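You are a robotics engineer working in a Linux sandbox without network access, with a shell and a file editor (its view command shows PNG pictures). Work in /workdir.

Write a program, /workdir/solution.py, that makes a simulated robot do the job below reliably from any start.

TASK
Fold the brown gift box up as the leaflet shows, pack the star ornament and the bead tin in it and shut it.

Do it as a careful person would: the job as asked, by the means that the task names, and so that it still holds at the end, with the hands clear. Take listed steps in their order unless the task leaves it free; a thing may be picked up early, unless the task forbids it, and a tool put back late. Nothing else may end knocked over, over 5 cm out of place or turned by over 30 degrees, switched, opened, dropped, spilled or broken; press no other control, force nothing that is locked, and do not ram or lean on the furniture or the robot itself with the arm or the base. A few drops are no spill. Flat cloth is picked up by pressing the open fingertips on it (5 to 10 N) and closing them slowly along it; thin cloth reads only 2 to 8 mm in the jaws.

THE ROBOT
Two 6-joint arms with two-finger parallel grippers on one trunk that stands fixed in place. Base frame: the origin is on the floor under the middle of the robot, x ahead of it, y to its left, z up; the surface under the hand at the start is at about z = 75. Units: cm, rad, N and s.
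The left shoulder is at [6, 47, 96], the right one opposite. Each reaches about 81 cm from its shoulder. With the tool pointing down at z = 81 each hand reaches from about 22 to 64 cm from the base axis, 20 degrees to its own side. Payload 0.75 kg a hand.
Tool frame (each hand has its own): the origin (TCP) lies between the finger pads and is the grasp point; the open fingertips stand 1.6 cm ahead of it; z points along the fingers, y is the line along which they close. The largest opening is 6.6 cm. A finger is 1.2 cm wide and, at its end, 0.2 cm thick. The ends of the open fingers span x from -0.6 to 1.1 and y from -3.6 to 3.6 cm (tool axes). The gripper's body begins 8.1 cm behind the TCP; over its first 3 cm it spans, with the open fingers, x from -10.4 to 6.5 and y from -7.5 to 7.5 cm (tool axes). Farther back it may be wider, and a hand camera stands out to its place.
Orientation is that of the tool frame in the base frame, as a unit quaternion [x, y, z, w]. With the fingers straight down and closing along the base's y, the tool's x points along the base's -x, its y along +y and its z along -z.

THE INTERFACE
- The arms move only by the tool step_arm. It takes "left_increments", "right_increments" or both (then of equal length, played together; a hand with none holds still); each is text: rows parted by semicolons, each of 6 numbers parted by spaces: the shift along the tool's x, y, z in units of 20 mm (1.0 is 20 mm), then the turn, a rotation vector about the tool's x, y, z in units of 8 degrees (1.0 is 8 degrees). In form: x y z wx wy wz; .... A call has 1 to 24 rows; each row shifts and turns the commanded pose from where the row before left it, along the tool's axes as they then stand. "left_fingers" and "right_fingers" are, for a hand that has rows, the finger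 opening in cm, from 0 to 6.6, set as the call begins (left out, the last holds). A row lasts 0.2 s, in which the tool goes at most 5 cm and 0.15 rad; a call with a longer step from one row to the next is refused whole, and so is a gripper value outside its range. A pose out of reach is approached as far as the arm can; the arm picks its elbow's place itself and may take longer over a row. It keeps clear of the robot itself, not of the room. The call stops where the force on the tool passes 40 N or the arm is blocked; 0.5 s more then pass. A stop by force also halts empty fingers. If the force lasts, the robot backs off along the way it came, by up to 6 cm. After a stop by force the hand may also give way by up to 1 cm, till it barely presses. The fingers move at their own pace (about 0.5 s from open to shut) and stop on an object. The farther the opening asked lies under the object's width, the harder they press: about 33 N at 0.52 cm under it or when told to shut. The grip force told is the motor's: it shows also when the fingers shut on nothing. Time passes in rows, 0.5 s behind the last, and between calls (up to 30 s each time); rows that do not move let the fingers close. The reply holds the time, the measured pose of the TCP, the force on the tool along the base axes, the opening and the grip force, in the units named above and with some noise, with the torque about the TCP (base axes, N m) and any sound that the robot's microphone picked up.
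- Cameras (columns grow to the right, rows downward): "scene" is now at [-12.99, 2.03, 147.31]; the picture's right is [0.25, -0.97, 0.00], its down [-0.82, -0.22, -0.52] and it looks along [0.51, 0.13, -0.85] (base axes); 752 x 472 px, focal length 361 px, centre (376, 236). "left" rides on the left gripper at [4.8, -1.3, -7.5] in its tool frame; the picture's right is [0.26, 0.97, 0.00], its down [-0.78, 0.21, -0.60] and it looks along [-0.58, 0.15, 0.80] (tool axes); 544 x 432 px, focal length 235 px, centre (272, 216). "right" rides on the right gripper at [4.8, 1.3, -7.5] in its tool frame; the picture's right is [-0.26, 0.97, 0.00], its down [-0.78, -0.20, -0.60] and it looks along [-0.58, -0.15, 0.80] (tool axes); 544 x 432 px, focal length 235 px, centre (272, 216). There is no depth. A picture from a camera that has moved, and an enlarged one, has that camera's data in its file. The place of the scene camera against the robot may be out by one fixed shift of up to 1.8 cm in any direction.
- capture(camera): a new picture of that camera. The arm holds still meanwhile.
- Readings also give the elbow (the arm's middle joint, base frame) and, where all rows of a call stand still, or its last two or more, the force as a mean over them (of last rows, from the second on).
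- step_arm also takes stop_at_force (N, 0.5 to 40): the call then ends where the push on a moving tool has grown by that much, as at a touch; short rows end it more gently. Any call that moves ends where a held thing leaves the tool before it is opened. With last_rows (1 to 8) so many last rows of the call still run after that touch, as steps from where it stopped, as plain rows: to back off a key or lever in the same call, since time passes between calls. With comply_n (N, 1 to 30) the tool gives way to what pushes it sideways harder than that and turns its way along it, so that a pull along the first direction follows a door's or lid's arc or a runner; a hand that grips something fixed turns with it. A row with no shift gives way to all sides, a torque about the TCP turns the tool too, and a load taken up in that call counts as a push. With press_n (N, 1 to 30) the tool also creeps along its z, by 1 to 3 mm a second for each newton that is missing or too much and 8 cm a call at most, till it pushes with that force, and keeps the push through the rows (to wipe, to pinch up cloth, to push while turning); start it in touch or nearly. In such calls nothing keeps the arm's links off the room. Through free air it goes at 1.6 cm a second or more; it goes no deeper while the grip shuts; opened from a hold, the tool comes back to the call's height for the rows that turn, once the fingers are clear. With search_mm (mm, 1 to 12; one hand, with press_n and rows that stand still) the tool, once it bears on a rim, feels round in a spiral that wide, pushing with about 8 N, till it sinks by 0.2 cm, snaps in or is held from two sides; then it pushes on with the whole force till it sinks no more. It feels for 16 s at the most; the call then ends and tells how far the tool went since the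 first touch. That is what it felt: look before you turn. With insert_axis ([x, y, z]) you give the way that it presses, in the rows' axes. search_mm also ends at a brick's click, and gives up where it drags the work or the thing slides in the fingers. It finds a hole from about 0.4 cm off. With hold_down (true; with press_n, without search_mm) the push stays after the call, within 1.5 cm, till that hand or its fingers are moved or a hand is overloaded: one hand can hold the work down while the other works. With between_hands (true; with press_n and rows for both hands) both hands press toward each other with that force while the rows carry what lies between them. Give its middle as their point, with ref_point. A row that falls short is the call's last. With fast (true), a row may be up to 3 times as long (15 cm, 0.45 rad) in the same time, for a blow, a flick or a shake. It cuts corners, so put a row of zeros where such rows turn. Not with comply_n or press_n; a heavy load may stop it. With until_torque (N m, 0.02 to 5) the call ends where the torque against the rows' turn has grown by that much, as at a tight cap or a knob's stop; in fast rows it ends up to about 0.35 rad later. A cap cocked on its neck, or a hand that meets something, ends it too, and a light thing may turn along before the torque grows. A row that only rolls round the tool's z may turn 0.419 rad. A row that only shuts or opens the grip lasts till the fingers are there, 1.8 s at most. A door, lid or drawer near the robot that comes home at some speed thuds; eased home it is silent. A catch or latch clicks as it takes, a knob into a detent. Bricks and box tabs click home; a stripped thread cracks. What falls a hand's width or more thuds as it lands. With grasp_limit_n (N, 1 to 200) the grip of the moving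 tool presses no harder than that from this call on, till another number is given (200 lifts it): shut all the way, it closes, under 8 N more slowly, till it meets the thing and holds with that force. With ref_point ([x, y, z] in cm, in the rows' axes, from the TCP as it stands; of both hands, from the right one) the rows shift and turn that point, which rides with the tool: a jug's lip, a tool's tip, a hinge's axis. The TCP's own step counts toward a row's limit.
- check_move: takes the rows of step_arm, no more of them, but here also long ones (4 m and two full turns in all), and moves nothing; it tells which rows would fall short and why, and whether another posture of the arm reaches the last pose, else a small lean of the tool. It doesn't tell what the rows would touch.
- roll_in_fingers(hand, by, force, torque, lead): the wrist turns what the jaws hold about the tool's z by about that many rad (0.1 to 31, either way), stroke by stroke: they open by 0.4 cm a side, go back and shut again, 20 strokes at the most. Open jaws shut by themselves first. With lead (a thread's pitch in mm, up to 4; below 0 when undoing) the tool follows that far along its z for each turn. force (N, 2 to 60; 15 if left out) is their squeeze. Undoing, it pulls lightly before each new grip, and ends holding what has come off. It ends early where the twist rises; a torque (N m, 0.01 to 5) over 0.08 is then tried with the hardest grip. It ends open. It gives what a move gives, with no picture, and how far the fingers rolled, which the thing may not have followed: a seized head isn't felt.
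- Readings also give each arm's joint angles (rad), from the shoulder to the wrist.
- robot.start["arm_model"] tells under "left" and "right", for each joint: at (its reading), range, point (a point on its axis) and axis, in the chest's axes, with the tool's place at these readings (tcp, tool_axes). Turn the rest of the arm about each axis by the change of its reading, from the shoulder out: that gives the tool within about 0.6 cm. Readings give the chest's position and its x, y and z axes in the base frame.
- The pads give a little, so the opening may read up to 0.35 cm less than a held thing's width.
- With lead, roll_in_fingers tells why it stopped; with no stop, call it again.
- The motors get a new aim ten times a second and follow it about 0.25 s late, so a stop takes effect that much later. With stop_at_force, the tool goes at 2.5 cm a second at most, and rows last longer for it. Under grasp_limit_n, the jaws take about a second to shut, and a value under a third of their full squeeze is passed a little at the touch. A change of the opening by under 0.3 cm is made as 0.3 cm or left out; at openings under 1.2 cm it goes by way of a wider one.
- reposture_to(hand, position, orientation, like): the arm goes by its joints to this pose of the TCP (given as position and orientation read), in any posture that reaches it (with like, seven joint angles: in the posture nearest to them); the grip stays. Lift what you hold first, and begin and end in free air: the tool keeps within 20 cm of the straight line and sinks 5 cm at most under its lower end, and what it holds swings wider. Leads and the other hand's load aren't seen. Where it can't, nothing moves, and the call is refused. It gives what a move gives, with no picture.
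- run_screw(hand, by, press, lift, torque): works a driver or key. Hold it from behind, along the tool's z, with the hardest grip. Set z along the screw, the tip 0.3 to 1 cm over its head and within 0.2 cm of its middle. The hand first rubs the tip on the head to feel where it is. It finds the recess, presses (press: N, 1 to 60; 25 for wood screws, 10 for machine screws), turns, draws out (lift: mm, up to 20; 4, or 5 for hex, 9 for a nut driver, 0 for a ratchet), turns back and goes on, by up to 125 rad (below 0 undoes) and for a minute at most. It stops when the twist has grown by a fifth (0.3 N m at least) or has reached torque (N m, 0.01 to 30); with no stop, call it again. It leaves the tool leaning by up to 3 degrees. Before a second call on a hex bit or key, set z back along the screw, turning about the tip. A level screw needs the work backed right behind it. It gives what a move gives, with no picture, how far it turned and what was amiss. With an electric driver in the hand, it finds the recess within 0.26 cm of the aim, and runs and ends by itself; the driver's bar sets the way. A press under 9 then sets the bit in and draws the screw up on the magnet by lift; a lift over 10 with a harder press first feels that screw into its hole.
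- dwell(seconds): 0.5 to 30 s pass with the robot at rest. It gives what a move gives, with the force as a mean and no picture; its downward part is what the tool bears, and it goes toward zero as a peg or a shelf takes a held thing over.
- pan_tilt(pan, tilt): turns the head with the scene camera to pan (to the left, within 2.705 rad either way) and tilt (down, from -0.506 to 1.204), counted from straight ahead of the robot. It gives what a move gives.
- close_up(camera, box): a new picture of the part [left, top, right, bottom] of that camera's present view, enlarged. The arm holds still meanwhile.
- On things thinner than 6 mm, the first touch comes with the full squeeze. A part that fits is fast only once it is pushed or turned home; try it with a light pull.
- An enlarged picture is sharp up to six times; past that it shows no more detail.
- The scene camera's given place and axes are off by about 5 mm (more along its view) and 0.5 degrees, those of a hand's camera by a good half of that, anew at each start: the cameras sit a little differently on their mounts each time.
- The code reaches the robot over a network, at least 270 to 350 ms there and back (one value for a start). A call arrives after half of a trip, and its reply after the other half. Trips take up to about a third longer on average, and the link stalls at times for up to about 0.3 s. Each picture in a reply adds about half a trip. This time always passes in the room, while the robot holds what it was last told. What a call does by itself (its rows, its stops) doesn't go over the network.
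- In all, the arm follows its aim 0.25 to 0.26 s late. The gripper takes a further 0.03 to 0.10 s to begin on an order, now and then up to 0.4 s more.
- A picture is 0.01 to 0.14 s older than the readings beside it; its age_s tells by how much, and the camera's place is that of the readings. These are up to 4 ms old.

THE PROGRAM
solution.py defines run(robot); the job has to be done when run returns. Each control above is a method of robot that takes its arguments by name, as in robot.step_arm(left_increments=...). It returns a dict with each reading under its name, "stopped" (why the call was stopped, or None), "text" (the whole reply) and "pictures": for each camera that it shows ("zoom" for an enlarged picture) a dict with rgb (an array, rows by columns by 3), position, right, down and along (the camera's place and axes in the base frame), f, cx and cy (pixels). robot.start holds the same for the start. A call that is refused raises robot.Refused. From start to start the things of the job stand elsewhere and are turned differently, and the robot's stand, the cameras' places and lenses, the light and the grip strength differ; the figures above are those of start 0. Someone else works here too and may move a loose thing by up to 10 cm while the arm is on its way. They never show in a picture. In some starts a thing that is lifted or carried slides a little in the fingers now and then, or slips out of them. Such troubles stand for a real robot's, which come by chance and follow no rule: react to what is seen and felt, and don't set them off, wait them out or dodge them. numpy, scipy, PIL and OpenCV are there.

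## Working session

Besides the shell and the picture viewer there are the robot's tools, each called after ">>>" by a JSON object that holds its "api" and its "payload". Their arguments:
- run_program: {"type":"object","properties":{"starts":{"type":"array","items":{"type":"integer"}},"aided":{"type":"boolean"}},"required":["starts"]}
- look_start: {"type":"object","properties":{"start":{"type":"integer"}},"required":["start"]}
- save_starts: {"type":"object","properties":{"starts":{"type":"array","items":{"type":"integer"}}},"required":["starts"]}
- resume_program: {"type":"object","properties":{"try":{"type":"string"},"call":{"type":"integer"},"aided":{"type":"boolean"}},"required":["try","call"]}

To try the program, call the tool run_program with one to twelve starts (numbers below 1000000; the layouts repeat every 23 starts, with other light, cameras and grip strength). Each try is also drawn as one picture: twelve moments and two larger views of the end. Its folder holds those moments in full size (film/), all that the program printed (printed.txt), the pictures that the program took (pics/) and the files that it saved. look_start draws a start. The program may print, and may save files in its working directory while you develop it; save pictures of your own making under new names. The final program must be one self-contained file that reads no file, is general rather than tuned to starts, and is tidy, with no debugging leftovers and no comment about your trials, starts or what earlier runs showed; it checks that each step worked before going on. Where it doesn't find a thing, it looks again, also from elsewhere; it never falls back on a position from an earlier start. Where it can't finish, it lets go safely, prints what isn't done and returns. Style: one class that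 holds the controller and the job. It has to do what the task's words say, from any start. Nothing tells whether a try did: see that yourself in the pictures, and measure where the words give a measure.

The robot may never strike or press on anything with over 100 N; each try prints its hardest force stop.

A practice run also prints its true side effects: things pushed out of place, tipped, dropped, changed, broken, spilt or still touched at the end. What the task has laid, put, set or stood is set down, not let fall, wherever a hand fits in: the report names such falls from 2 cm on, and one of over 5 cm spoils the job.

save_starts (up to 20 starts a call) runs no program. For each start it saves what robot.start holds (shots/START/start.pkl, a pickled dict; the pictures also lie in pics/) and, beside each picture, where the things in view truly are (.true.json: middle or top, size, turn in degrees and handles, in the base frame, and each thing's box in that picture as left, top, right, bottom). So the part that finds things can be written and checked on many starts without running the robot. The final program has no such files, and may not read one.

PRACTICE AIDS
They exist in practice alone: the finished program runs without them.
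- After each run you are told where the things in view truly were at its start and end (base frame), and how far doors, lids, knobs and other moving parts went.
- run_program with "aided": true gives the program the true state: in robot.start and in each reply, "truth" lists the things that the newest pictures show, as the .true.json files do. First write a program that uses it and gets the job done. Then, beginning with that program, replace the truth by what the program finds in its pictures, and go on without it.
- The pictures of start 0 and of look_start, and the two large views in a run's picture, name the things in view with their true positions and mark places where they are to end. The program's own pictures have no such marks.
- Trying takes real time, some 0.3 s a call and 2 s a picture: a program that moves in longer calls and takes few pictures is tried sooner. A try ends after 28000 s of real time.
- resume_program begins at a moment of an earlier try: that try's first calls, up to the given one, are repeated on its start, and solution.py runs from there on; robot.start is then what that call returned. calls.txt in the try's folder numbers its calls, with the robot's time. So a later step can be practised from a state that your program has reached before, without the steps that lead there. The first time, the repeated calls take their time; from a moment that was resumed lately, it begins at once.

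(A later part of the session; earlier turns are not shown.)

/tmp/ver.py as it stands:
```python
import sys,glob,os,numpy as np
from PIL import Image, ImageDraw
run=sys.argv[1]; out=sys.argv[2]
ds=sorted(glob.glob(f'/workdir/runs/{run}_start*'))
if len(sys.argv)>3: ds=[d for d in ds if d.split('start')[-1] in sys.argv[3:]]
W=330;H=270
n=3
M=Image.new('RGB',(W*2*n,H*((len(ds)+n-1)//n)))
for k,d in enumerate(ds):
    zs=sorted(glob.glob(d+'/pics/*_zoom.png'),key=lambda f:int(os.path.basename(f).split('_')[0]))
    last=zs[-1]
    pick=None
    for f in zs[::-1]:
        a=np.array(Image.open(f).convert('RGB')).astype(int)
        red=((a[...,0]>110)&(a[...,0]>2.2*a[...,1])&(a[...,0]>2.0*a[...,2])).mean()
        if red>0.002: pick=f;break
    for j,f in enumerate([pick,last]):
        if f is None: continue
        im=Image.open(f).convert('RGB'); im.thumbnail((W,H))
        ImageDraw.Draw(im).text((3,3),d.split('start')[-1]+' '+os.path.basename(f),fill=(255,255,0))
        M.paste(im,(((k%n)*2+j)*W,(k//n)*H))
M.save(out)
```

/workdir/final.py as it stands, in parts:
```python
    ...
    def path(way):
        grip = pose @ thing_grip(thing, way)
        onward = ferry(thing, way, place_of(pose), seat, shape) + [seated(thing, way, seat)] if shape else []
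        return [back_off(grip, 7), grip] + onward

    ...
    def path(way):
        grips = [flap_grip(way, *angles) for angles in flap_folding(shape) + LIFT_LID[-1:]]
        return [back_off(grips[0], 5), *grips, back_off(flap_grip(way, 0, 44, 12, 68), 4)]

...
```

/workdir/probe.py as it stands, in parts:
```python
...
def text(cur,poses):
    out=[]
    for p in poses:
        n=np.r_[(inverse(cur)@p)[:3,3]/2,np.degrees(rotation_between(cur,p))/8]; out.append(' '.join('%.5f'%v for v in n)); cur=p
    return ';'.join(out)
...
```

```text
truly, at the end (base frame, cm): brown gift box middle [37.9, -2.3, 75.1], turned -180.0 degrees; brown gift box inside top [37.9, -2.5, 75.3], turned -180.0 degrees; paint dabber middle [39.0, -44.5, 78.9], turned 90.0 degrees; folded yellow t-shirt middle [40.0, 36.5, 78.1], turned -89.0 degrees; folded red t-shirt middle [41.0, 37.0, 76.0], turned -91.0 degrees; orange beaker middle [49.0, -46.0, 77.3], turned 90.0 degrees; brown gift box right back ear middle [33.1, -10.2, 77.7], turned to 89.4 degrees (shut 90.0, open 0.0); brown gift box back wall middle [37.9, -10.6, 77.7], turned to 87.6 degrees (shut 90.0, open 0.0); ornament board middle [49.6, 20.0, 75.3], turned -91.0 degrees
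truly, parts that move: brown gift box right front ear turns from 90 (shut) to 0 (open) degrees: -0 at the start, -4.1 to 148 on the way, 89.6 at the end; brown gift box right side turns from 90 (shut) to 0 (open) degrees: -0 at the start, -0 to 137.6 on the way, 89.4 at the end; brown gift box front wall turns from 90 (shut) to 0 (open) degrees: -0 at the start, -1 to 90.6 on the way, 89.4 at the end; brown gift box wall top turns from 90 (shut) to 0 (open) degrees: -0 at the start, -0.2 to 92.6 on the way, 91 at the end; brown gift box inner wall turns from 90 (shut) to 0 (open) degrees: 0 at the start, -0.1 to 137.1 on the way, 88.2 at the end; brown gift box right back ear turns from 90 (shut) to 0 (open) degrees: 0 at the start, -4.2 to 147.9 on the way, 89.4 at the end; brown gift box left front ear turns from 90 (shut) to 0 (open) degrees: -0 at the start, -4.8 to 145.9 on the way, 89.6 at the end; brown gift box back wall turns from 90 (shut) to 0 (open) degrees: -0 at the start, -1.5 to 90.5 on the way, 87.6 at the end
The box is folded, packed and shut.

start 340: the program ran to its end; ended at 1599 s after 756 calls; force stops 1, the hardest at 40 N; side effects: none; picture: runs/124_start340/film.png
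truly, at the start (base frame, cm): brown gift box middle [44.8, -3.0, 75.1], turned 159.0 degrees; star ornament middle [44.9, 24.0, 76.4], turned -77.0 degrees; brown gift box inside top [44.8, -3.2, 75.3], turned 159.0 degrees; bead tin middle [54.2, 24.5, 76.4], turned -87.0 degrees; brown gift box right side middle [35.3, 0.6, 75.1], turned to -0.0 degrees (shut 90.0, open 0.0); brown gift box right back ear middle [31.5, -9.3, 75.1], turned to 0.0 degrees (shut 90.0, open 0.0); brown gift box back wall middle [41.0, -13.0, 75.1], turned to -0.0 degrees (shut 90.0, open 0.0); folded yellow t-shirt middle [40.0, 41.5, 78.1], turned -89.0 degrees; brown gift box right front ear middle [39.2, 10.7, 75.1], turned to -0.0 degrees (shut 90.0, open 0.0); brown gift box right lid wing middle [28.6, -19.6, 75.1], turned to 0.0 degrees (shut 90.0, open 0.0); ornament board middle [49.7, 24.3, 75.3], turned -87.0 degrees; folded red t-shirt middle [41.0, 41.9, 76.0], turned -91.0 degrees; brown gift box front wall middle [48.7, 7.0, 75.1], turned to -0.0 degrees (shut 90.0, open 0.0); brown gift box lid middle [37.3, -22.6, 75.1], turned to 0.0 degrees (shut 90.0, open 0.0); brown gift box left side middle [54.4, -6.7, 75.1], turned to -0.0 degrees (shut 90.0, open 0.0); brown gift box wall top middle [49.7, 9.7, 75.1], turned to -0.0 degrees (shut 90.0, open 0.0)
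truly, at the end (base frame, cm): brown gift box middle [40.0, 12.3, 75.1], turned 176.0 degrees; brown gift box inside top [40.0, 12.1, 75.3], turned 176.0 degrees; folded yellow t-shirt middle [40.0, 41.5, 78.1], turned -89.0 degrees; paint dabber middle [39.0, -39.5, 78.9], turned 90.0 degrees; folded red t-shirt middle [41.0, 41.9, 76.0], turned -91.0 degrees; brown gift box wall top middle [40.6, 20.1, 80.3], turned to 87.6 degrees (shut 90.0, open 0.0); orange beaker middle [49.0, -41.0, 77.3], turned 90.0 degrees; brown gift box front wall middle [40.6, 20.4, 77.7], turned to 89.4 degrees (shut 90.0, open 0.0); brown gift box inner wall middle [40.5, 19.7, 77.8], turned to 91.6 degrees (shut 90.0, open 0.0); brown gift box lid flap middle [40.5, 19.3, 77.5], turned to 85.0 degrees (shut 90.0, open 0.0); brown gift box right side middle [32.4, 12.8, 77.7], turned to 89.7 degrees (shut 90.0, open 0.0); brown gift box right lid wing middle [32.8, 12.3, 77.9], turned to 88.9 degrees (shut 90.0, open 0.0); ornament board middle [49.7, 25.7, 75.3], turned -95.0 degrees; brown gift box lid middle [40.0, 11.6, 79.9], turned to 94.7 degrees (shut 90.0, open 0.0)
truly, parts that move: brown gift box right side turns from 90 (shut) to 0 (open) degrees: -0 at the start, -0 to 136.7 on the way, 89.7 at the end; brown gift box right back ear turns from 90 (shut) to 0 (open) degrees: 0 at the start, -2.9 to 147.3 on the way, 89.5 at the end; brown gift box back wall turns from 90 (shut) to 0 (open) degrees: -0 at the start, -1.9 to 90.5 on the way, 87.7 at the end; brown gift box right front ear turns from 90 (shut) to 0 (open) degrees: -0 at the start, -2.8 to 147.1 on the way, 89.6 at the end; brown gift box right lid wing turns from 90 (shut) to 0 (open) degrees: 0 at the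 start, 0 to 151.9 on the way, 88.9 at the end; brown gift box front wall turns from 90 (shut) to 0 (open) degrees: -0 at the start, -1.5 to 90.6 on the way, 89.4 at the end; brown gift box lid turns from 90 (shut) to 0 (open) degrees: 0 at the start, -0.7 to 94.8 on the way, 94.7 at the end; brown gift box left side turns from 90 (shut) to 0 (open) degrees: -0 at the start, -0 to 135.2 on the way, 89.7 at the end
Trying to pack the star ornament: stopped in row 4 (left hand): the force on the tool passed its limit at 40 N (the readings are from after the stop); the commanded pose is now the measured one.
The box is folded, packed and shut.

start 341: the program ran to its end; ended at 1501 s after 687 calls; force stops 0; side effects: none; picture: runs/124_start341/film.png
truly, at the start (base frame, cm): brown gift box middle [45.6, 3.5, 75.1], turned -168.0 degrees; star ornament middle [39.9, 29.6, 76.4], turned -85.0 degrees; brown gift box inside top [45.6, 3.3, 75.3], turned -168.0 degrees; bead tin middle [49.1, 28.9, 76.4], turned -95.0 degrees; folded yellow t-shirt middle [40.0, 46.5, 78.1], turned -89.0 degrees; folded red t-shirt middle [41.0, 47.0, 76.0], turned -91.0 degrees; ornament board middle [44.6, 29.2, 75.3], turned -95.0 degrees; brown gift box right side middle [35.6, 1.3, 75.1], turned to -0.0 degrees (shut 90.0, open 0.0); brown gift box right back ear middle [37.9, -9.1, 75.1], turned to 0.0 degrees (shut 90.0, open 0.0); brown gift box inner wall middle [42.0, 19.6, 75.1], turned to 0.0 degrees (shut 90.0, open 0.0); brown gift box wall top middle [42.7, 16.8, 75.1], turned to -0.0 degrees (shut 90.0, open 0.0); brown gift box right front ear middle [33.3, 11.8, 75.1], turned to -0.0 degrees (shut 90.0, open 0.0); blue t-shirt middle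 [65.6, 50.0, 77.8], its own corners (two of the hem, then the upper outer ends) [[63.8, 43.7, 75.2], [72.5, 46.6, 75.2], [75.2, 49.6, 75.1], [57.4, 45.6, 75.1]], the middle of its top edge [67.7, 60.0, 75.2], 20% lying open; brown gift box right lid wing middle [41.2, -19.2, 75.1], turned to 0.0 degrees (shut 90.0, open 0.0); brown gift box back wall middle [47.9, -7.0, 75.1], turned to -0.0 degrees (shut 90.0, open 0.0); brown gift box front wall middle [43.3, 14.0, 75.1], turned to -0.0 degrees (shut 90.0, open 0.0)
truly, at the end (base frame, cm): brown gift box middle [41.3, 7.4, 75.1], turned -173.0 degrees; brown gift box inside top [41.3, 7.3, 75.3], turned -173.0 degrees; folded yellow t-shirt middle [40.0, 46.5, 78.1], turned -89.0 degrees; paint dabber middle [39.0, -34.5, 78.9], turned 90.0 degrees; folded red t-shirt middle [41.0, 47.0, 76.0], turned -91.0 degrees; ornament board middle [44.6, 29.3, 75.3], turned -95.0 degrees; orange beaker middle [49.0, -36.0, 77.3], turned 90.0 degrees; brown gift box wall top middle [40.3, 15.2, 80.3], turned to 89.7 degrees (shut 90.0, open 0.0); brown gift box front wall middle [40.3, 15.5, 77.7], turned to 89.4 degrees (shut 90.0, open 0.0); brown gift box inner wall middle [40.4, 14.8, 77.7], turned to 89.5 degrees (shut 90.0, open 0.0); brown gift box lid flap middle [40.4, 14.4, 78.1], turned to 87.1 degrees (shut 90.0, open 0.0); brown gift box right side middle [33.6, 6.5, 77.7], turned to 89.4 degrees (shut 90.0, open 0.0); brown gift box right lid wing middle [34.1, 6.2, 78.3], turned to 89.1 degrees (shut 90.0, open 0.0)
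truly, parts that move: brown gift box right side turns from 90 (shut) to 0 (open) degrees: -0 at the start, -0 to 136 on the way, 89.4 at the end; brown gift box right back ear turns from 90 (shut) to 0 (open) degrees: 0 at the start, -2.1 to 149.2 on the way, 89.4 at the end; brown gift box inner wall turns from 90 (shut) to 0 (open) degrees: 0 at the start, 0 to 138.8 on the way, 89.5 at the end; brown gift box wall top turns from 90 (shut) to 0 (open) degrees: -0 at the start, -0 to 92.6 on the way, 89.7 at the end; brown gift box right front ear turns from 90 (shut) to 0 (open) degrees: -0 at the start, -2.1 to 147.4 on the way, 89.6 at the end; brown gift box right lid wing turns from 90 (shut) to 0 (open) degrees: 0 at the start, 0 to 152.1 on the way, 89.1 at the end; brown gift box back wall turns from 90 (shut) to 0 (open) degrees: -0 at the start, -1.7 to 90.5 on the way, 87.5 at the end; brown gift box front wall turns from 90 (shut) to 0 (open) degrees: -0 at the start, -5.3 to 90.7 on the way, 89.4 at the end
The box is folded, packed and shut.

start 342: the program ran to its end; ended at 1481 s after 695 calls; force stops 0; side effects: none; picture: runs/124_start342/film.png
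truly, at the start (base frame, cm): brown gift box middle [45.8, -7.6, 75.1], turned -180.0 degrees; star ornament middle [43.2, 19.6, 76.4], turned -85.0 degrees; brown gift box inside top [45.8, -7.8, 75.3], turned -180.0 degrees; bead tin middle [52.4, 18.8, 76.4], turned -95.0 degrees; brown gift box right side middle [35.6, -7.7, 75.1], turned to -0.0 degrees (shut 90.0, open 0.0); brown gift box right front ear middle [35.5, 3.1, 75.1], turned to -0.0 degrees (shut 90.0, open 0.0); brown gift box right back ear middle [35.6, -18.3, 75.1], turned to 0.0 degrees (shut 90.0, open 0.0); brown gift box inner wall middle [45.7, 8.9, 75.1], turned to 0.0 degrees (shut 90.0, open 0.0); ornament board middle [48.0, 19.2, 75.3], turned -95.0 degrees; folded yellow t-shirt middle [40.0, 36.5, 78.1], turned -89.0 degrees; brown gift box wall top middle [45.7, 6.0, 75.1], turned to -0.0 degrees (shut 90.0, open 0.0); brown gift box front wall middle [45.7, 3.1, 75.1], turned to -0.0 degrees (shut 90.0, open 0.0); folded red t-shirt middle [41.0, 36.9, 76.0], turned -91.0 degrees; brown gift box back wall middle [45.8, -18.3, 75.1], turned to -0.0 degrees (shut 90.0, open 0.0); brown gift box right lid wing middle [36.7, -28.9, 75.1], turned to 0.0 degrees (shut 90.0, open 0.0); brown gift box lid middle [45.9, -28.5, 75.1], turned to 0.0 degrees (shut 90.0, open 0.0)
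truly, at the end (base frame, cm): brown gift box middle [40.3, -1.0, 75.1], turned -165.0 degrees; brown gift box inside top [40.3, -1.2, 75.3], turned -165.0 degrees; paint dabber middle [39.0, -44.5, 78.9], turned 90.0 degrees; folded yellow t-shirt middle [40.0, 36.5, 78.1], turned -89.0 degrees; folded red t-shirt middle [41.0, 36.9, 76.0], turned -91.0 degrees; orange beaker middle [49.0, -46.0, 77.3], turned 90.0 degrees; ornament board middle [47.8, 19.1, 75.3], turned -95.0 degrees; brown gift box right back ear middle [37.7, -9.8, 77.7], turned to 89.5 degrees (shut 90.0, open 0.0)
truly, parts that move: brown gift box right side turns from 90 (shut) to 0 (open) degrees: -0 at the start, -0 to 136.6 on the way, 90.6 at the end; brown gift box right front ear turns from 90 (shut) to 0 (open) degrees: -0 at the start, -2.7 to 147.3 on the way, 89.6 at the end; brown gift box right back ear turns from 90 (shut) to 0 (open) degrees: 0 at the start, -2.8 to 147.9 on the way, 89.5 at the end; brown gift box inner wall turns from 90 (shut) to 0 (open) degrees: 0 at the start, 0 to 130.9 on the way, 85.8 at the end; brown gift box wall top turns from 90 (shut) to 0 (open) degrees: -0 at the start, -0.1 to 94.8 on the way, 93.4 at the end; brown gift box front wall turns from 90 (shut) to 0 (open) degrees: -0 at the start, -1.4 to 90.6 on the way, 89.5 at the end; brown gift box back wall turns from 90 (shut) to 0 (open) degrees: -0 at the start, -1.8 to 90.5 on the way, 87.5 at the end; brown gift box right lid wing turns from 90 (shut) to 0 (open) degrees: 0 at the start, 0 to 152.5 on the way, 89.5 at the end
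The box is folded, packed and shut.

start 343: the program ran to its end; ended at 1426 s after 633 calls; force stops 0; side effects: none; picture: runs/124_start343/film.png
truly, at the start (base frame, cm): brown gift box middle [44.9, -3.4, 75.1], turned -162.0 degrees; star ornament middle [42.8, 23.0, 76.4], turned -79.0 degrees; brown gift box inside top [45.0, -3.6, 75.3], turned -162.0 degrees; bead tin middle [52.1, 23.2, 76.4], turned -89.0 degrees; brown gift box right side middle [35.2, -6.6, 75.1], turned to -0.0 degrees (shut 90.0, open 0.0); folded yellow t-shirt middle [40.0, 41.5, 78.1], turned -89.0 degrees; ornament board middle [47.6, 23.1, 75.3], turned -89.0 degrees; brown gift box right front ear middle [31.9, 3.7, 75.1], turned to -0.0 degrees (shut 90.0, open 0.0); folded red t-shirt middle [41.0, 41.9, 76.0], turned -91.0 degrees; brown gift box inner wall middle [39.9, 12.2, 75.1], turned to 0.0 degrees (shut 90.0, open 0.0); brown gift box right back ear middle [38.5, -16.7, 75.1], turned to 0.0 degrees (shut 90.0, open 0.0); brown gift box wall top middle [40.7, 9.5, 75.1], turned to -0.0 degrees (shut 90.0, open 0.0); brown gift box front wall middle [41.6, 6.8, 75.1], turned to -0.0 degrees (shut 90.0, open 0.0); brown gift box left front ear middle [51.3, 9.9, 75.1], turned to -0.0 degrees (shut 90.0, open 0.0); brown gift box back wall middle [48.2, -13.6, 75.1], turned to -0.0 degrees (shut 90.0, open 0.0); brown gift box right lid wing middle [42.7, -26.5, 75.1], turned to 0.0 degrees (shut 90.0, open 0.0)
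truly, at the end (base frame, cm): brown gift box middle [36.4, 3.8, 75.1], turned -165.0 degrees; brown gift box inside top [36.4, 3.6, 75.3], turned -165.0 degrees; paint dabber middle [39.0, -39.5, 78.9], turned 90.0 degrees; folded yellow t-shirt middle [40.0, 41.5, 78.1], turned -89.0 degrees; folded red t-shirt middle [41.0, 41.9, 76.0], turned -91.0 degrees; orange beaker middle [49.0, -41.0, 77.3], turned 90.0 degrees; brown gift box wall top middle [34.3, 11.4, 80.3], turned to 89.5 degrees (shut 90.0, open 0.0); ornament board middle [47.6, 23.1, 75.3], turned -89.0 degrees; brown gift box front wall middle [34.2, 11.7, 77.7], turned to 89.4 degrees (shut 90.0, open 0.0); brown gift box right front ear middle [29.7, 10.1, 77.7], turned to 89.6 degrees (shut 90.0, open 0.0); brown gift box inner wall middle [34.4, 11.0, 77.7], turned to 89.7 degrees (shut 90.0, open 0.0); brown gift box lid flap middle [34.5, 10.6, 77.9], turned to 86.3 degrees (shut 90.0, open 0.0)
truly, parts that move: brown gift box right side turns from 90 (shut) to 0 (open) degrees: -0 at the start, -0 to 137.5 on the way, 89.5 at the end; brown gift box right front ear turns from 90 (shut) to 0 (open) degrees: -0 at the start, -3.9 to 147.1 on the way, 89.6 at the end; brown gift box inner wall turns from 90 (shut) to 0 (open) degrees: 0 at the start, 0 to 138.2 on the way, 89.7 at the end; brown gift box right back ear turns from 90 (shut) to 0 (open) degrees: 0 at the start, -4 to 147.6 on the way, 89.4 at the end; brown gift box wall top turns from 90 (shut) to 0 (open) degrees: -0 at the start, -0.1 to 91.6 on the way, 89.5 at the end; brown gift box front wall turns from 90 (shut) to 0 (open) degrees: -0 at the start, -0.9 to 90.7 on the way, 89.4 at the end; brown gift box left front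 ear turns from 90 (shut) to 0 (open) degrees: -0 at the start, -0.5 to 147.7 on the way, 89.6 at the end; brown gift box back wall turns from 90 (shut) to 0 (open) degrees: -0 at the start, -1.7 to 90.5 on the way, 87.6 at the end
The box is folded, packed and shut.

start 344: the program ran to its end; ended at 1397 s after 652 calls; force stops 0; side effects: none; picture: runs/124_start344/film.png
truly, at the start (base frame, cm): brown gift box middle [43.1, -4.7, 75.1], turned -145.0 degrees; star ornament middle [42.8, 23.8, 76.4], turned -95.0 degrees; brown gift box inside top [43.2, -4.8, 75.3], turned -145.0 degrees; bead tin middle [51.8, 21.5, 76.4], turned -105.0 degrees; folded yellow t-shirt middle [40.0, 41.5, 78.1], turned -89.0 degrees; ornament board middle [47.4, 22.7, 75.3], turned -105.0 degrees; brown gift box right front ear middle [28.5, -1.8, 75.1], turned to -0.0 degrees (shut 90.0, open 0.0); folded red t-shirt middle [41.0, 41.9, 76.0], turned -91.0 degrees; brown gift box right side middle [34.7, -10.6, 75.1], turned to -0.0 degrees (shut 90.0, open 0.0); brown gift box front wall middle [36.9, 4.0, 75.1], turned to -0.0 degrees (shut 90.0, open 0.0); brown gift box wall top middle [35.2, 6.4, 75.1], turned to -0.0 degrees (shut 90.0, open 0.0); brown gift box left front ear middle [45.2, 10.0, 75.1], turned to -0.0 degrees (shut 90.0, open 0.0); brown gift box inner wall middle [33.6, 8.7, 75.1], turned to 0.0 degrees (shut 90.0, open 0.0); brown gift box right back ear middle [40.9, -19.3, 75.1], turned to 0.0 degrees (shut 90.0, open 0.0); brown gift box back wall middle [49.3, -13.5, 75.1], turned to -0.0 degrees (shut 90.0, open 0.0); brown gift box left side middle [51.4, 1.2, 75.1], turned to -0.0 degrees (shut 90.0, open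 0.0)
truly, at the end (base frame, cm): brown gift box middle [35.3, 3.8, 75.1], turned -179.0 degrees; brown gift box inside top [35.3, 3.6, 75.3], turned -179.0 degrees; folded yellow t-shirt middle [40.0, 41.5, 78.1], turned -89.0 degrees; paint dabber middle [39.0, -39.5, 78.9], turned 90.0 degrees; folded red t-shirt middle [41.0, 41.9, 76.0], turned -91.0 degrees; orange beaker middle [49.0, -41.0, 77.3], turned 90.0 degrees; brown gift box wall top middle [35.1, 11.7, 80.2], turned to 91.0 degrees (shut 90.0, open 0.0); brown gift box front wall middle [35.1, 12.0, 77.7], turned to 89.4 degrees (shut 90.0, open 0.0); ornament board middle [47.5, 22.3, 75.3], turned -104.0 degrees; brown gift box inner wall middle [35.1, 11.3, 77.7], turned to 88.2 degrees (shut 90.0, open 0.0); brown gift box lid flap middle [35.1, 10.8, 77.9], turned to 86.4 degrees (shut 90.0, open 0.0)
truly, parts that move: brown gift box right front ear turns from 90 (shut) to 0 (open) degrees: -0 at the start, -2 to 147.5 on the way, 89.6 at the end; brown gift box right side turns from 90 (shut) to 0 (open) degrees: -0 at the start, -0 to 136 on the way, 89.4 at the end; brown gift box front wall turns from 90 (shut) to 0 (open) degrees: -0 at the start, -2.4 to 90.7 on the way, 89.4 at the end; brown gift box wall top turns from 90 (shut) to 0 (open) degrees: -0 at the start, -0.3 to 94 on the way, 91 at the end; brown gift box left front ear turns from 90 (shut) to 0 (open) degrees: -0 at the start, -2.7 to 147.2 on the way, 89.6 at the end; brown gift box inner wall turns from 90 (shut) to 0 (open) degrees: 0 at the start, 0 to 139.3 on the way, 88.2 at the end; brown gift box right back ear turns from 90 (shut) to 0 (open) degrees: 0 at the start, -1.9 to 144.9 on the way, 89.4 at the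 end; brown gift box back wall turns from 90 (shut) to 0 (open) degrees: -0 at the start, -1.6 to 90.5 on the way, 87.6 at the end
Trying to fold the right side up: the box has moved.
The box is folded, packed and shut.
```

```bash
cd /workdir; python /tmp/ver.py 124 /tmp/v124.png; d=runs/124_start340; grep -n -i "stop\|force" $d/calls.txt | head; ls $d/pics | wc -l; cat $d/printed.txt
```

```text
398
Trying to pack the star ornament: stopped in row 4 (left hand): the force on the tool passed its limit at 40 N (the readings are from after the stop); the commanded pose is now the measured one.
The box is folded, packed and shut.
```

View /tmp/v124.png

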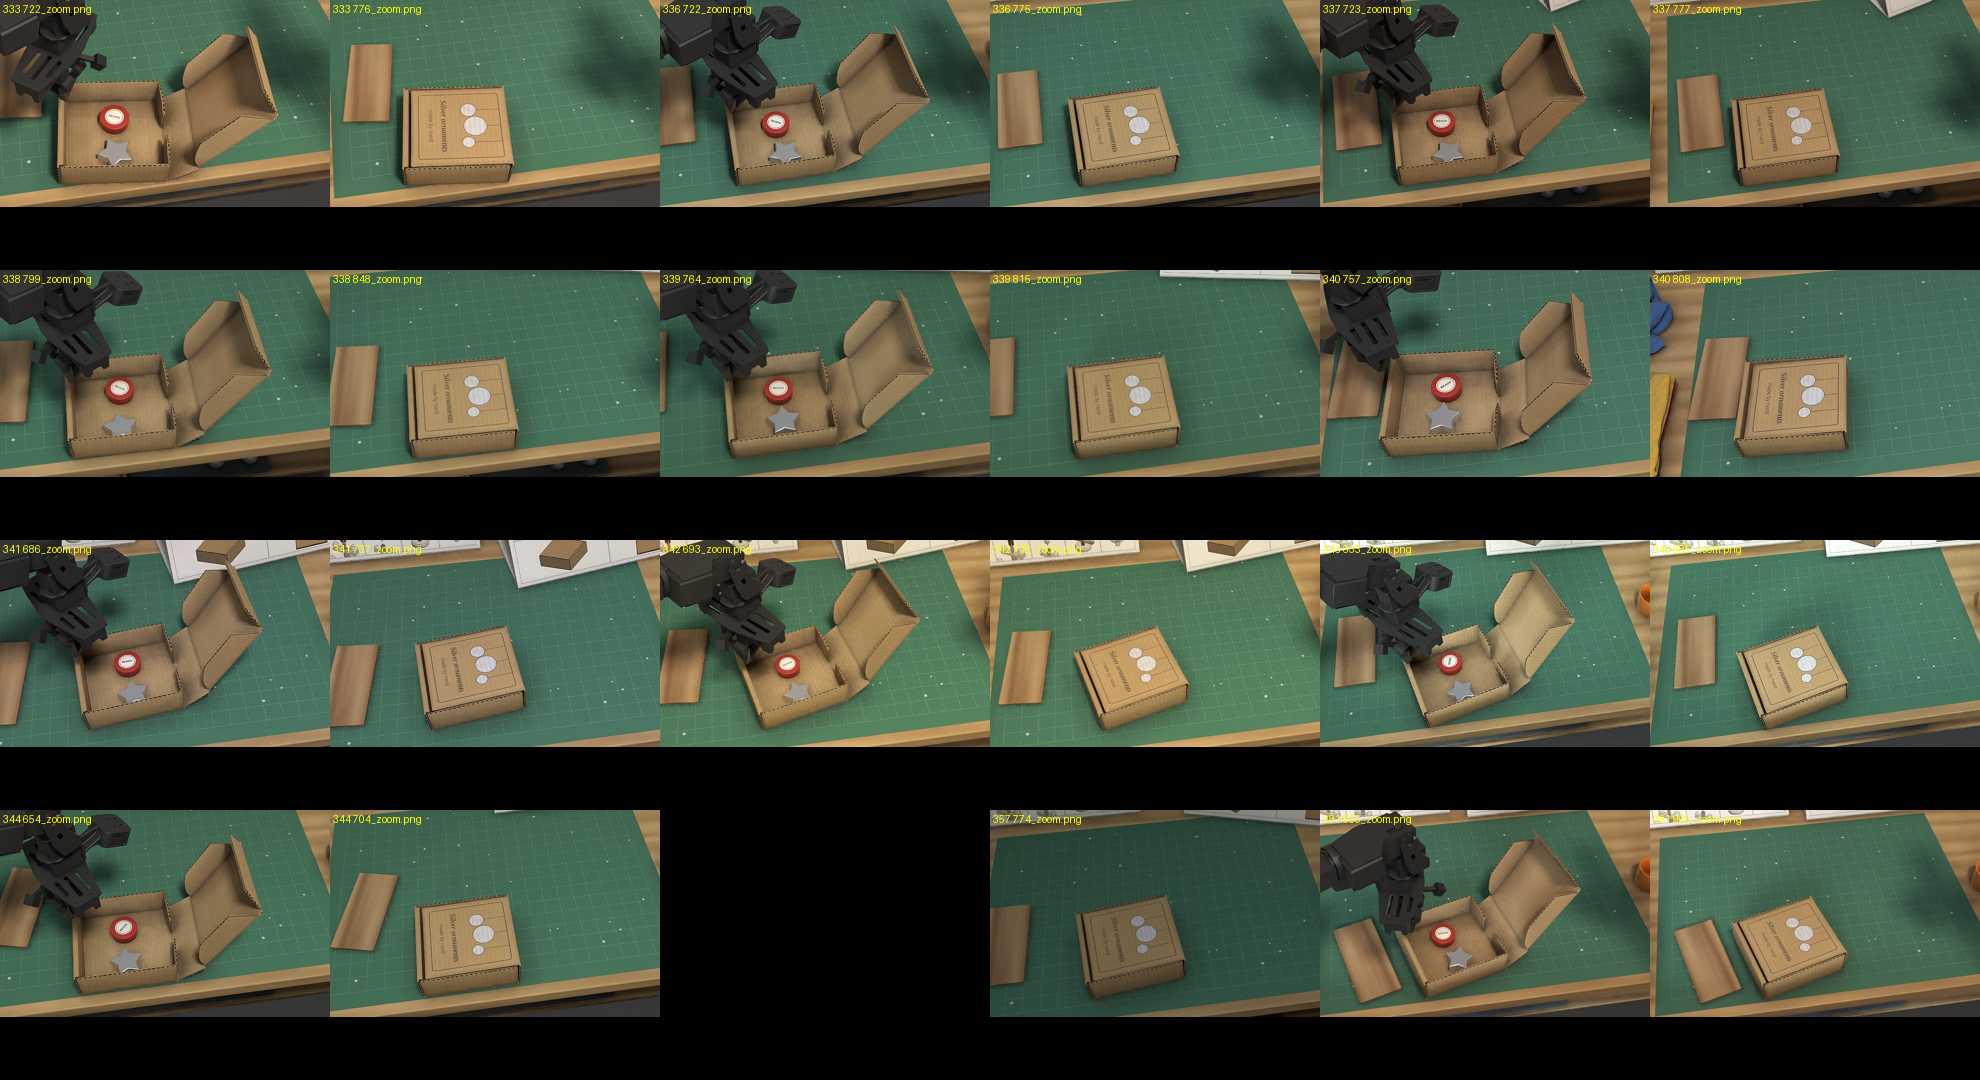

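```bash
cd /workdir; python - <<'E'
import glob,os
from PIL import Image, ImageDraw, ImageEnhance
def pics(d): return sorted(glob.glob(d+'/pics/*.png'),key=lambda f:int(os.path.basename(f).split('_')[0]))
p=[f for f in pics('runs/124_start340') if int(os.path.basename(f).split('_')[0])>640 and 'scene' not in f]
print([os.path.basename(f) for f in p])
q=[f for f in pics('runs/124_start357') if 'zoom' in f and 700<int(os.path.basename(f).split('_')[0])<760]
print([os.path.basename(f) for f in q])
p=p[:28]+q[-4:]
W,H=250,190
M=Image.new('RGB',(W*8,H*((len(p)+7)//8)))
for k,f in enumerate(p):
    im=Image.open(f).convert('RGB'); im.thumbnail((W,H))
    ImageDraw.Draw(im).text((3,3),f.split('start')[1][:3]+' '+os.path.basename(f),fill=(255,255,0)); M.paste(im,((k%8)*W,(k//8)*H))
M.save('/tmp/s340.png')
E
awk 'NR>=600 && NR<=690' runs/124_start340/calls.txt | tr '\n' ';' | cut -c1-2500
```

```text
['641_zoom.png', '644_left.png', '645_zoom.png', '654_left.png', '656_zoom.png', '658_zoom.png', '660_left.png', '661_zoom.png', '662_left.png', '666_left.png', '673_zoom.png', '682_left.png', '686_zoom.png', '687_zoom.png', '689_zoom.png', '691_zoom.png', '693_left.png', '694_zoom.png', '695_left.png', '700_left.png', '709_zoom.png', '717_left.png', '718_left.png', '720_zoom.png', '722_zoom.png', '724_zoom.png', '726_left.png', '727_zoom.png', '728_left.png', '732_left.png', '742_zoom.png', '751_left.png', '752_left.png', '754_zoom.png', '756_left.png', '757_zoom.png', '769_right.png', '785_left.png', '787_left.png', '788_zoom.png', '803_left.png', '804_right.png', '807_zoom.png', '808_zoom.png']
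['705_zoom.png', '717_zoom.png', '720_zoom.png', '749_zoom.png', '752_zoom.png']
600 1342.3 s step_arm;601 1345.8 s step_arm;602 1347.7 s step_arm;603 1348.0 s capture;604 1352.8 s step_arm;605 1353.2 s close_up;606 1353.8 s capture;607 1354.4 s close_up;608 1358.9 s step_arm;609 1359.3 s capture;610 1359.9 s close_up;611 1360.9 s capture;612 1362.4 s step_arm;613 1363.5 s step_arm;614 1364.5 s step_arm;615 1364.9 s capture;616 1366.2 s step_arm;617 1367.8 s step_arm;618 1371.6 s step_arm;619 1373.0 s step_arm;620 1375.5 s step_arm;621 1379.5 s step_arm;622 1379.8 s close_up;623 1384.1 s step_arm;624 1385.1 s step_arm;625 1386.1 s step_arm;626 1387.2 s step_arm;627 1388.3 s step_arm;628 1390.7 s step_arm;629 1392.3 s step_arm;630 1394.0 s step_arm;631 1394.3 s capture;632 1398.5 s step_arm;633 1399.6 s reposture_to;634 1400.7 s reposture_to;635 1401.0 s close_up;636 1401.5 s close_up;637 1402.2 s capture;638 1402.9 s close_up;639 1403.5 s capture;640 1404.2 s close_up;641 1408.6 s step_arm;642 1409.0 s capture;643 1409.5 s close_up;644 1410.6 s capture;645 1412.0 s step_arm;646 1413.0 s step_arm;647 1414.1 s step_arm;648 1415.1 s step_arm;649 1415.5 s capture;650 1416.7 s step_arm;651 1417.7 s step_arm;652 1418.7 s step_arm;653 1420.2 s step_arm;654 1424.1 s step_arm;655 1425.3 s step_arm;656 1427.7 s step_arm;657 1430.8 s step_arm;658 1431.2 s close_up;659 1432.6 s step_arm;660 1433.6 s step_arm;661 1434.7 s step_arm;662 1437.2 s step_arm;663 1438.8 s step_arm;664 1440.5 s step_arm;665 1441.7 s step_arm;666 1442.1 s capture;667 1442.7 s capture;668 1447.3 s step_arm;669 1447.7 s close_up;670 1448.3 s capture;671 1449.0 s close_up;672 1449.6 s capture;673 1450.3 s close_up;674 1455.6 s step_arm;675 1456.0 s capture;676 1456.6 s close_up;677 1457.3 s capture;678 1458.7 s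 step_arm;679 1459.8 s step_arm;680 1460.8 s step_arm;681 1461.1 s capture;682 1462.5 s step_arm;683 1463.5 s step_arm;684 1464.5 s step_arm;685 1465.6 s step_arm;686 1467.1 s step_arm;687 1470.4 s step_arm;688 1471.6 s step_arm;689 1474.1 s step_arm;690 1477.4 s step_arm;
```

View /tmp/s340.png

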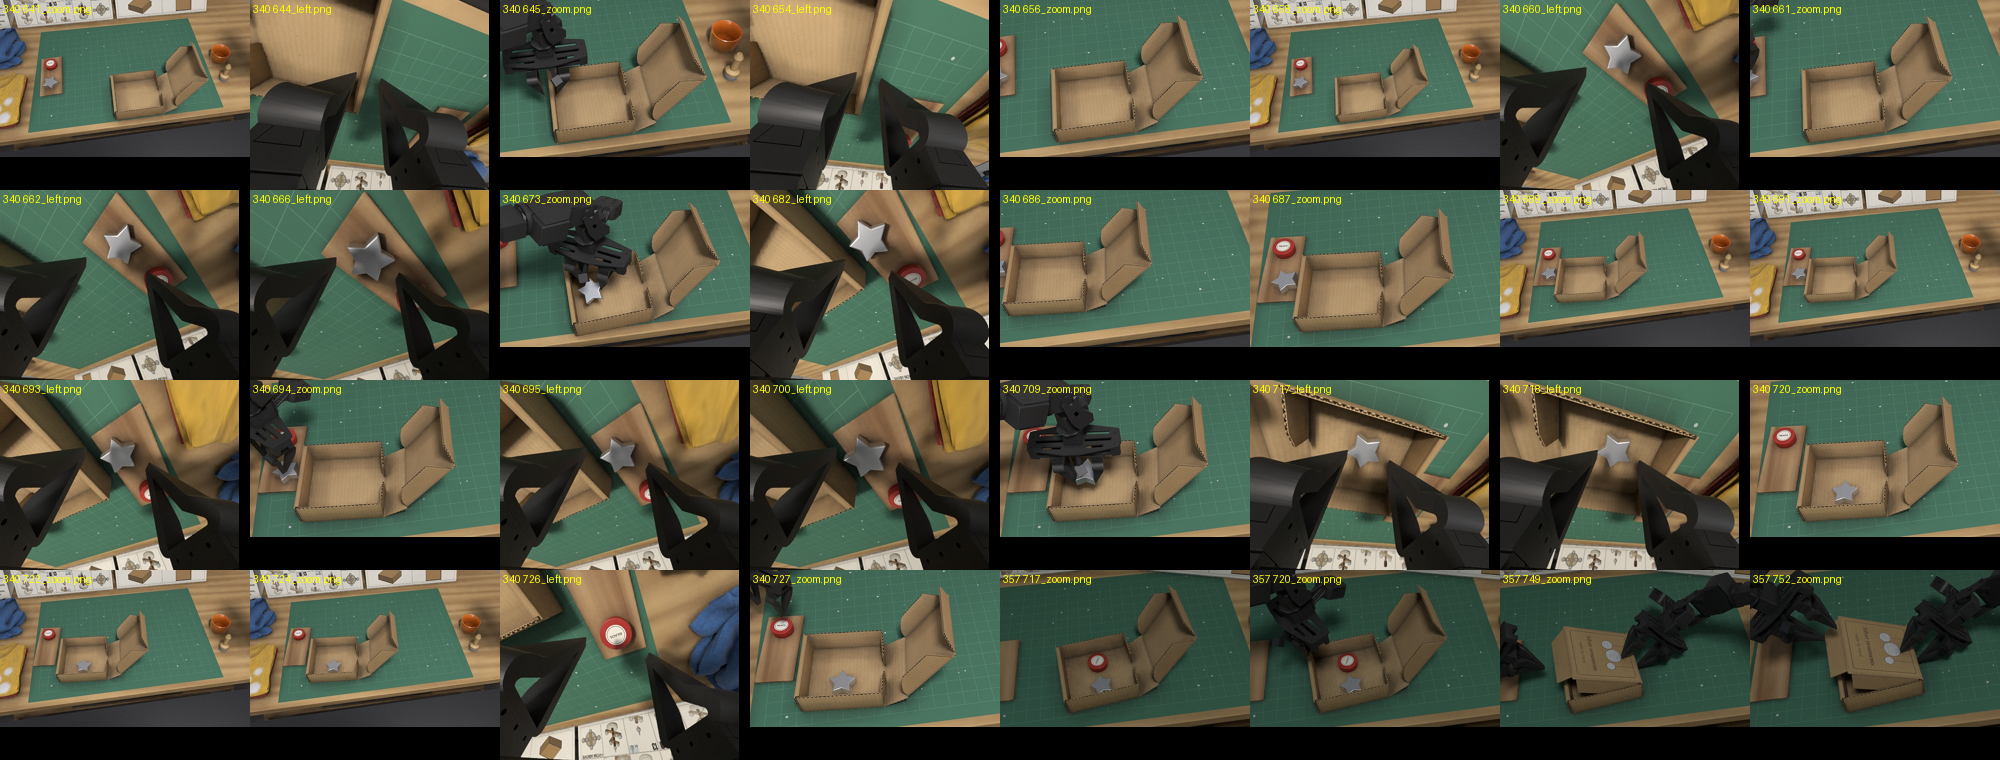

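```bash
cd /workdir; python - <<'E'
from PIL import Image, ImageDraw
d='runs/124_start340/pics/'
fs=['661_zoom.png','673_zoom.png','709_zoom.png','666_left.png','682_left.png','700_left.png']
M=Image.new('RGB',(660*3,2*440))
for k,f in enumerate(fs):
    im=Image.open(d+f).convert('RGB'); im.thumbnail((660,440)); ImageDraw.Draw(im).text((3,3),f,fill=(255,255,0)); M.paste(im,((k%3)*660,(k//3)*440))
M.save('/tmp/s340b.png')
E
grep -n "def ferry" -B32 -A22 src/b_stages.py; grep -n "THINGS *=" -A8 src/*.py; grep -n "def seize" -A18 src/c_control.py; grep -n "def withdraw" -A28 src/c_control.py
```

```text
150-            for k in np.linspace(0, 1, 24)]
151-
152-
153-def flap_grip(way, tilt, back, lid, flap):
154-    return tilted(tilt) @ clasp('flap', dict(back=back, lid=lid, flap=flap), way.along, 1.8, way.lean)
155-
156-
157-def flap_folding(shape):
158-    """The angles by which the flap is folded in from where it stands, while the lid is drawn open."""
159-    ahead = [angles for angles in FOLD_FLAP if angles[3] > min(shape['flap'], 90) + 8]
160-    return [*np.linspace((0, *(shape[name] for name in COVER)), ahead[0], 1 + int((shape['back'] + shape['lid']) / 30 + 1)), *ahead[1:]]
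161-
162-
163-def reopening(shape):
164-    return np.linspace((0, *(shape[name] for name in COVER)), (0, 70, 45, shape['flap']), 6)
165-
166-
167-def wing_grip(name, way, shape, angle):
168-    end = PANELS[name].end
169-    return clasp(name, {**shape, name: angle}, 11.5 * end, 3.25, end * (90 - way.lean))
170-
171-
172-def thing_grip(thing, way):
173-    """In the frame of the thing."""
174-    reach = (.6 - TIP_HALF_WIDTH * np.abs(sin(way.lean))) / cos(way.lean)
175-    return rz(way.turn) @ shift(thing.middle, 0, .95) @ pointing(way.lean) @ shift(z=reach)
176-
177-
178-def seated(thing, way, seat, height=0.):
179-    return shift(*seat, CARD + height) @ rz(way.heading - way.turn) @ thing_grip(thing, way)
180-
181-
182:def ferry(thing, way, place, seat, shape):
183-    """From over a thing's place to over its seat, keeping low till the box is near; a thing may sag in the jaws."""
184-    parts = np.linspace(0, 1, int(np.linalg.norm(seat - place[:2]) / 2) + 2)
185-    spots, rim = place[:2] + parts[:, None] * (seat - place[:2]), rim_points(shape)
186-    in_the_way = (cdist(spots, rim[:, :2]) < 5.5) & (np.abs(place[:2]).max() > 6)
187-    heights = np.maximum.accumulate((in_the_way * (rim[:, 2] + 2.5)).max(1, initial=3.5))
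188-    swing = (way.heading - way.turn - place[2] + 180) % 360 - 180
189-    return [shift(*spot, height) @ rz(place[2] + part * swing) @ thing_grip(thing, way)
190-            for part, spot, height in zip(parts, spots, heights)]
191-
192-
193-def top_press(way):
194-    return shift(way.along, 7.53, 5.6) @ ry(way.lean) @ rz(way.spin) @ DOWN
195-
196-
197-def front_press(way):
198-    return shift(way.along, 7.6, 5.55) @ rz(way.heading) @ rx(-50) @ DOWN
199-
200-
201-def lid_push(way, back, lid, out, slope, *_, gap=0.):
202-    """The upper finger on the lid, the lower one behind the back wall."""
203-    contact = panel_frame('lid', dict(back=back, lid=lid)) @ shift(0, out, -CARD / 2 - gap)
204-    return shift(*contact[:3, 3]) @ rx(90 - slope) @ pointing(way.lean, SWING_JAWS / 2)
src/b_stages.py:21:THINGS = {
src/b_stages.py-22-    'star ornament': Record(
src/b_stages.py-23-        colour='silver', twist=36, turns=np.arange(0, 360, 72), middle=-.8, width=(2.7, 5.2), seat=(-3.3, -.2),
src/b_stages.py-24-        looks=[marks([ring(2.4, 5), ring(1.9, 5, -9), ring(1.9, 5, 9), ring(1.2, 5, 36), ring(.6, 5)],
src/b_stages.py-25-                     [ring(1.9, 5, 36), ring(2.4, 5, -16), ring(2.4, 5, 16), ring(3.2, 10), ring(2.7, 5, 36)])]),
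src/b_stages.py-26-    'bead tin': Record(
src/b_stages.py-27-        colour='red', twist=0, turns=np.arange(0, 180, 20), middle=0., width=(4.1, 5.2), seat=(3.3, -.2),
src/b_stages.py-28-        looks=[marks([ring(1.85, 16), ring(2.2, 16, 11)], [ring(1.3, 16), ring(2.7, 16, 11)]),
src/b_stages.py-29-               marks([ring(.9, 12), ring(2.2, 16), ring(2.2, 16, 11, .2)], [ring(2.9, 16, 0, .85), ring(3.4, 16, 11, .85)])]),
205:    def seize(self, hand, least=.1, most=.6, force=200):
206-        """Shut the jaws and make sure that what they hold is as thick as it should be."""
207-        self.arms[hand].gripping = True
208-        self.grip(hand, 0, 3 if force > 30 else 8, force)
209-        if not least < self.opening(hand) < most:
210-            raise RuntimeError(f'the {hand} jaws hold {self.opening(hand):.1f} cm')
211-        self.arms[hand].holding = True
212-
213-    def elbow_room(self, hand, tools, opening):
214-        """How much nearer to the other arm a hand in these poses might come."""
215-        other = HANDS[1 - HANDS.index(hand)]
216-        centres, radii = arm_balls(hand, tools, opening)
217-        others, other_radii = arm_balls(other, self.tool(other, self.arms[other].aim), self.opening(other))
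218-        gaps = cdist(centres.reshape(-1, 3), others).reshape(centres.shape[:-1] + (-1,)) - other_radii - radii[:, None]
219-        return gaps.min((-1, -2)) - ARM_GUARD
220-
221-    def withdraw(self, hand, distance=4.5):
222-        """Let go and back out along the fingers, as far as there is room."""
223-        arm = self.arms[hand]
221:    def withdraw(self, hand, distance=4.5):
222-        """Let go and back out along the fingers, as far as there is room."""
223-        arm = self.arms[hand]
224-        if hand not in self.engaged:
225-            return
226-        tip, jaws = self.tip(hand), max(2.5, self.opening(hand) + 1.6) if arm.gripping else None
227-        exits = [pose for pose in [back_off(tip, distance * part) for part in (1, .75, .5)] + [above(tip, 2)]
228-                 if self.attainable(hand, self.tool_for(hand, pose))]
229-        arm.gripping = arm.holding = False
230-        self.engaged.remove(hand)
231-        if exits:
232-            tools = self.tool_for(hand, np.array(exits))
233-            room = np.minimum(self.elbow_room(hand, tools, jaws or 0), clearance(*arm_balls(hand, tools, jaws or 0), self.bounds))
234-            self.go(hand, *[tip] * (2 if jaws else 1), exits[np.minimum(room, .5).argmax()], jaws=jaws, free=True)
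235-        else:
236-            self.grip(hand, jaws)
237-
238-    def travel(self, hand, goal, jaws=None):
239-        """Take the tool to a pose by the shortest of some joint-space routes that keeps clear of everything."""
240-        self.withdraw(hand)
241-        if not self.attainable(hand, goal):
242-            raise RuntimeError(f'the {hand} arm cannot reach that far')
243-        arm = self.arms[hand]
244-
245-        def escapes(pose):
246-            home = unit(SHOULDER[hand][:2] - pose[:2, 3])
247-            poses = [shift(*home * back, up) @ pose for up, back in ((0, 0), (3, 0), (3, 4), (7, 2), (8, 9), (14, 6), (20, 14))]
248-            return [self.solve(hand, pose)[0] for pose in poses if self.attainable(hand, pose)]
249-
```

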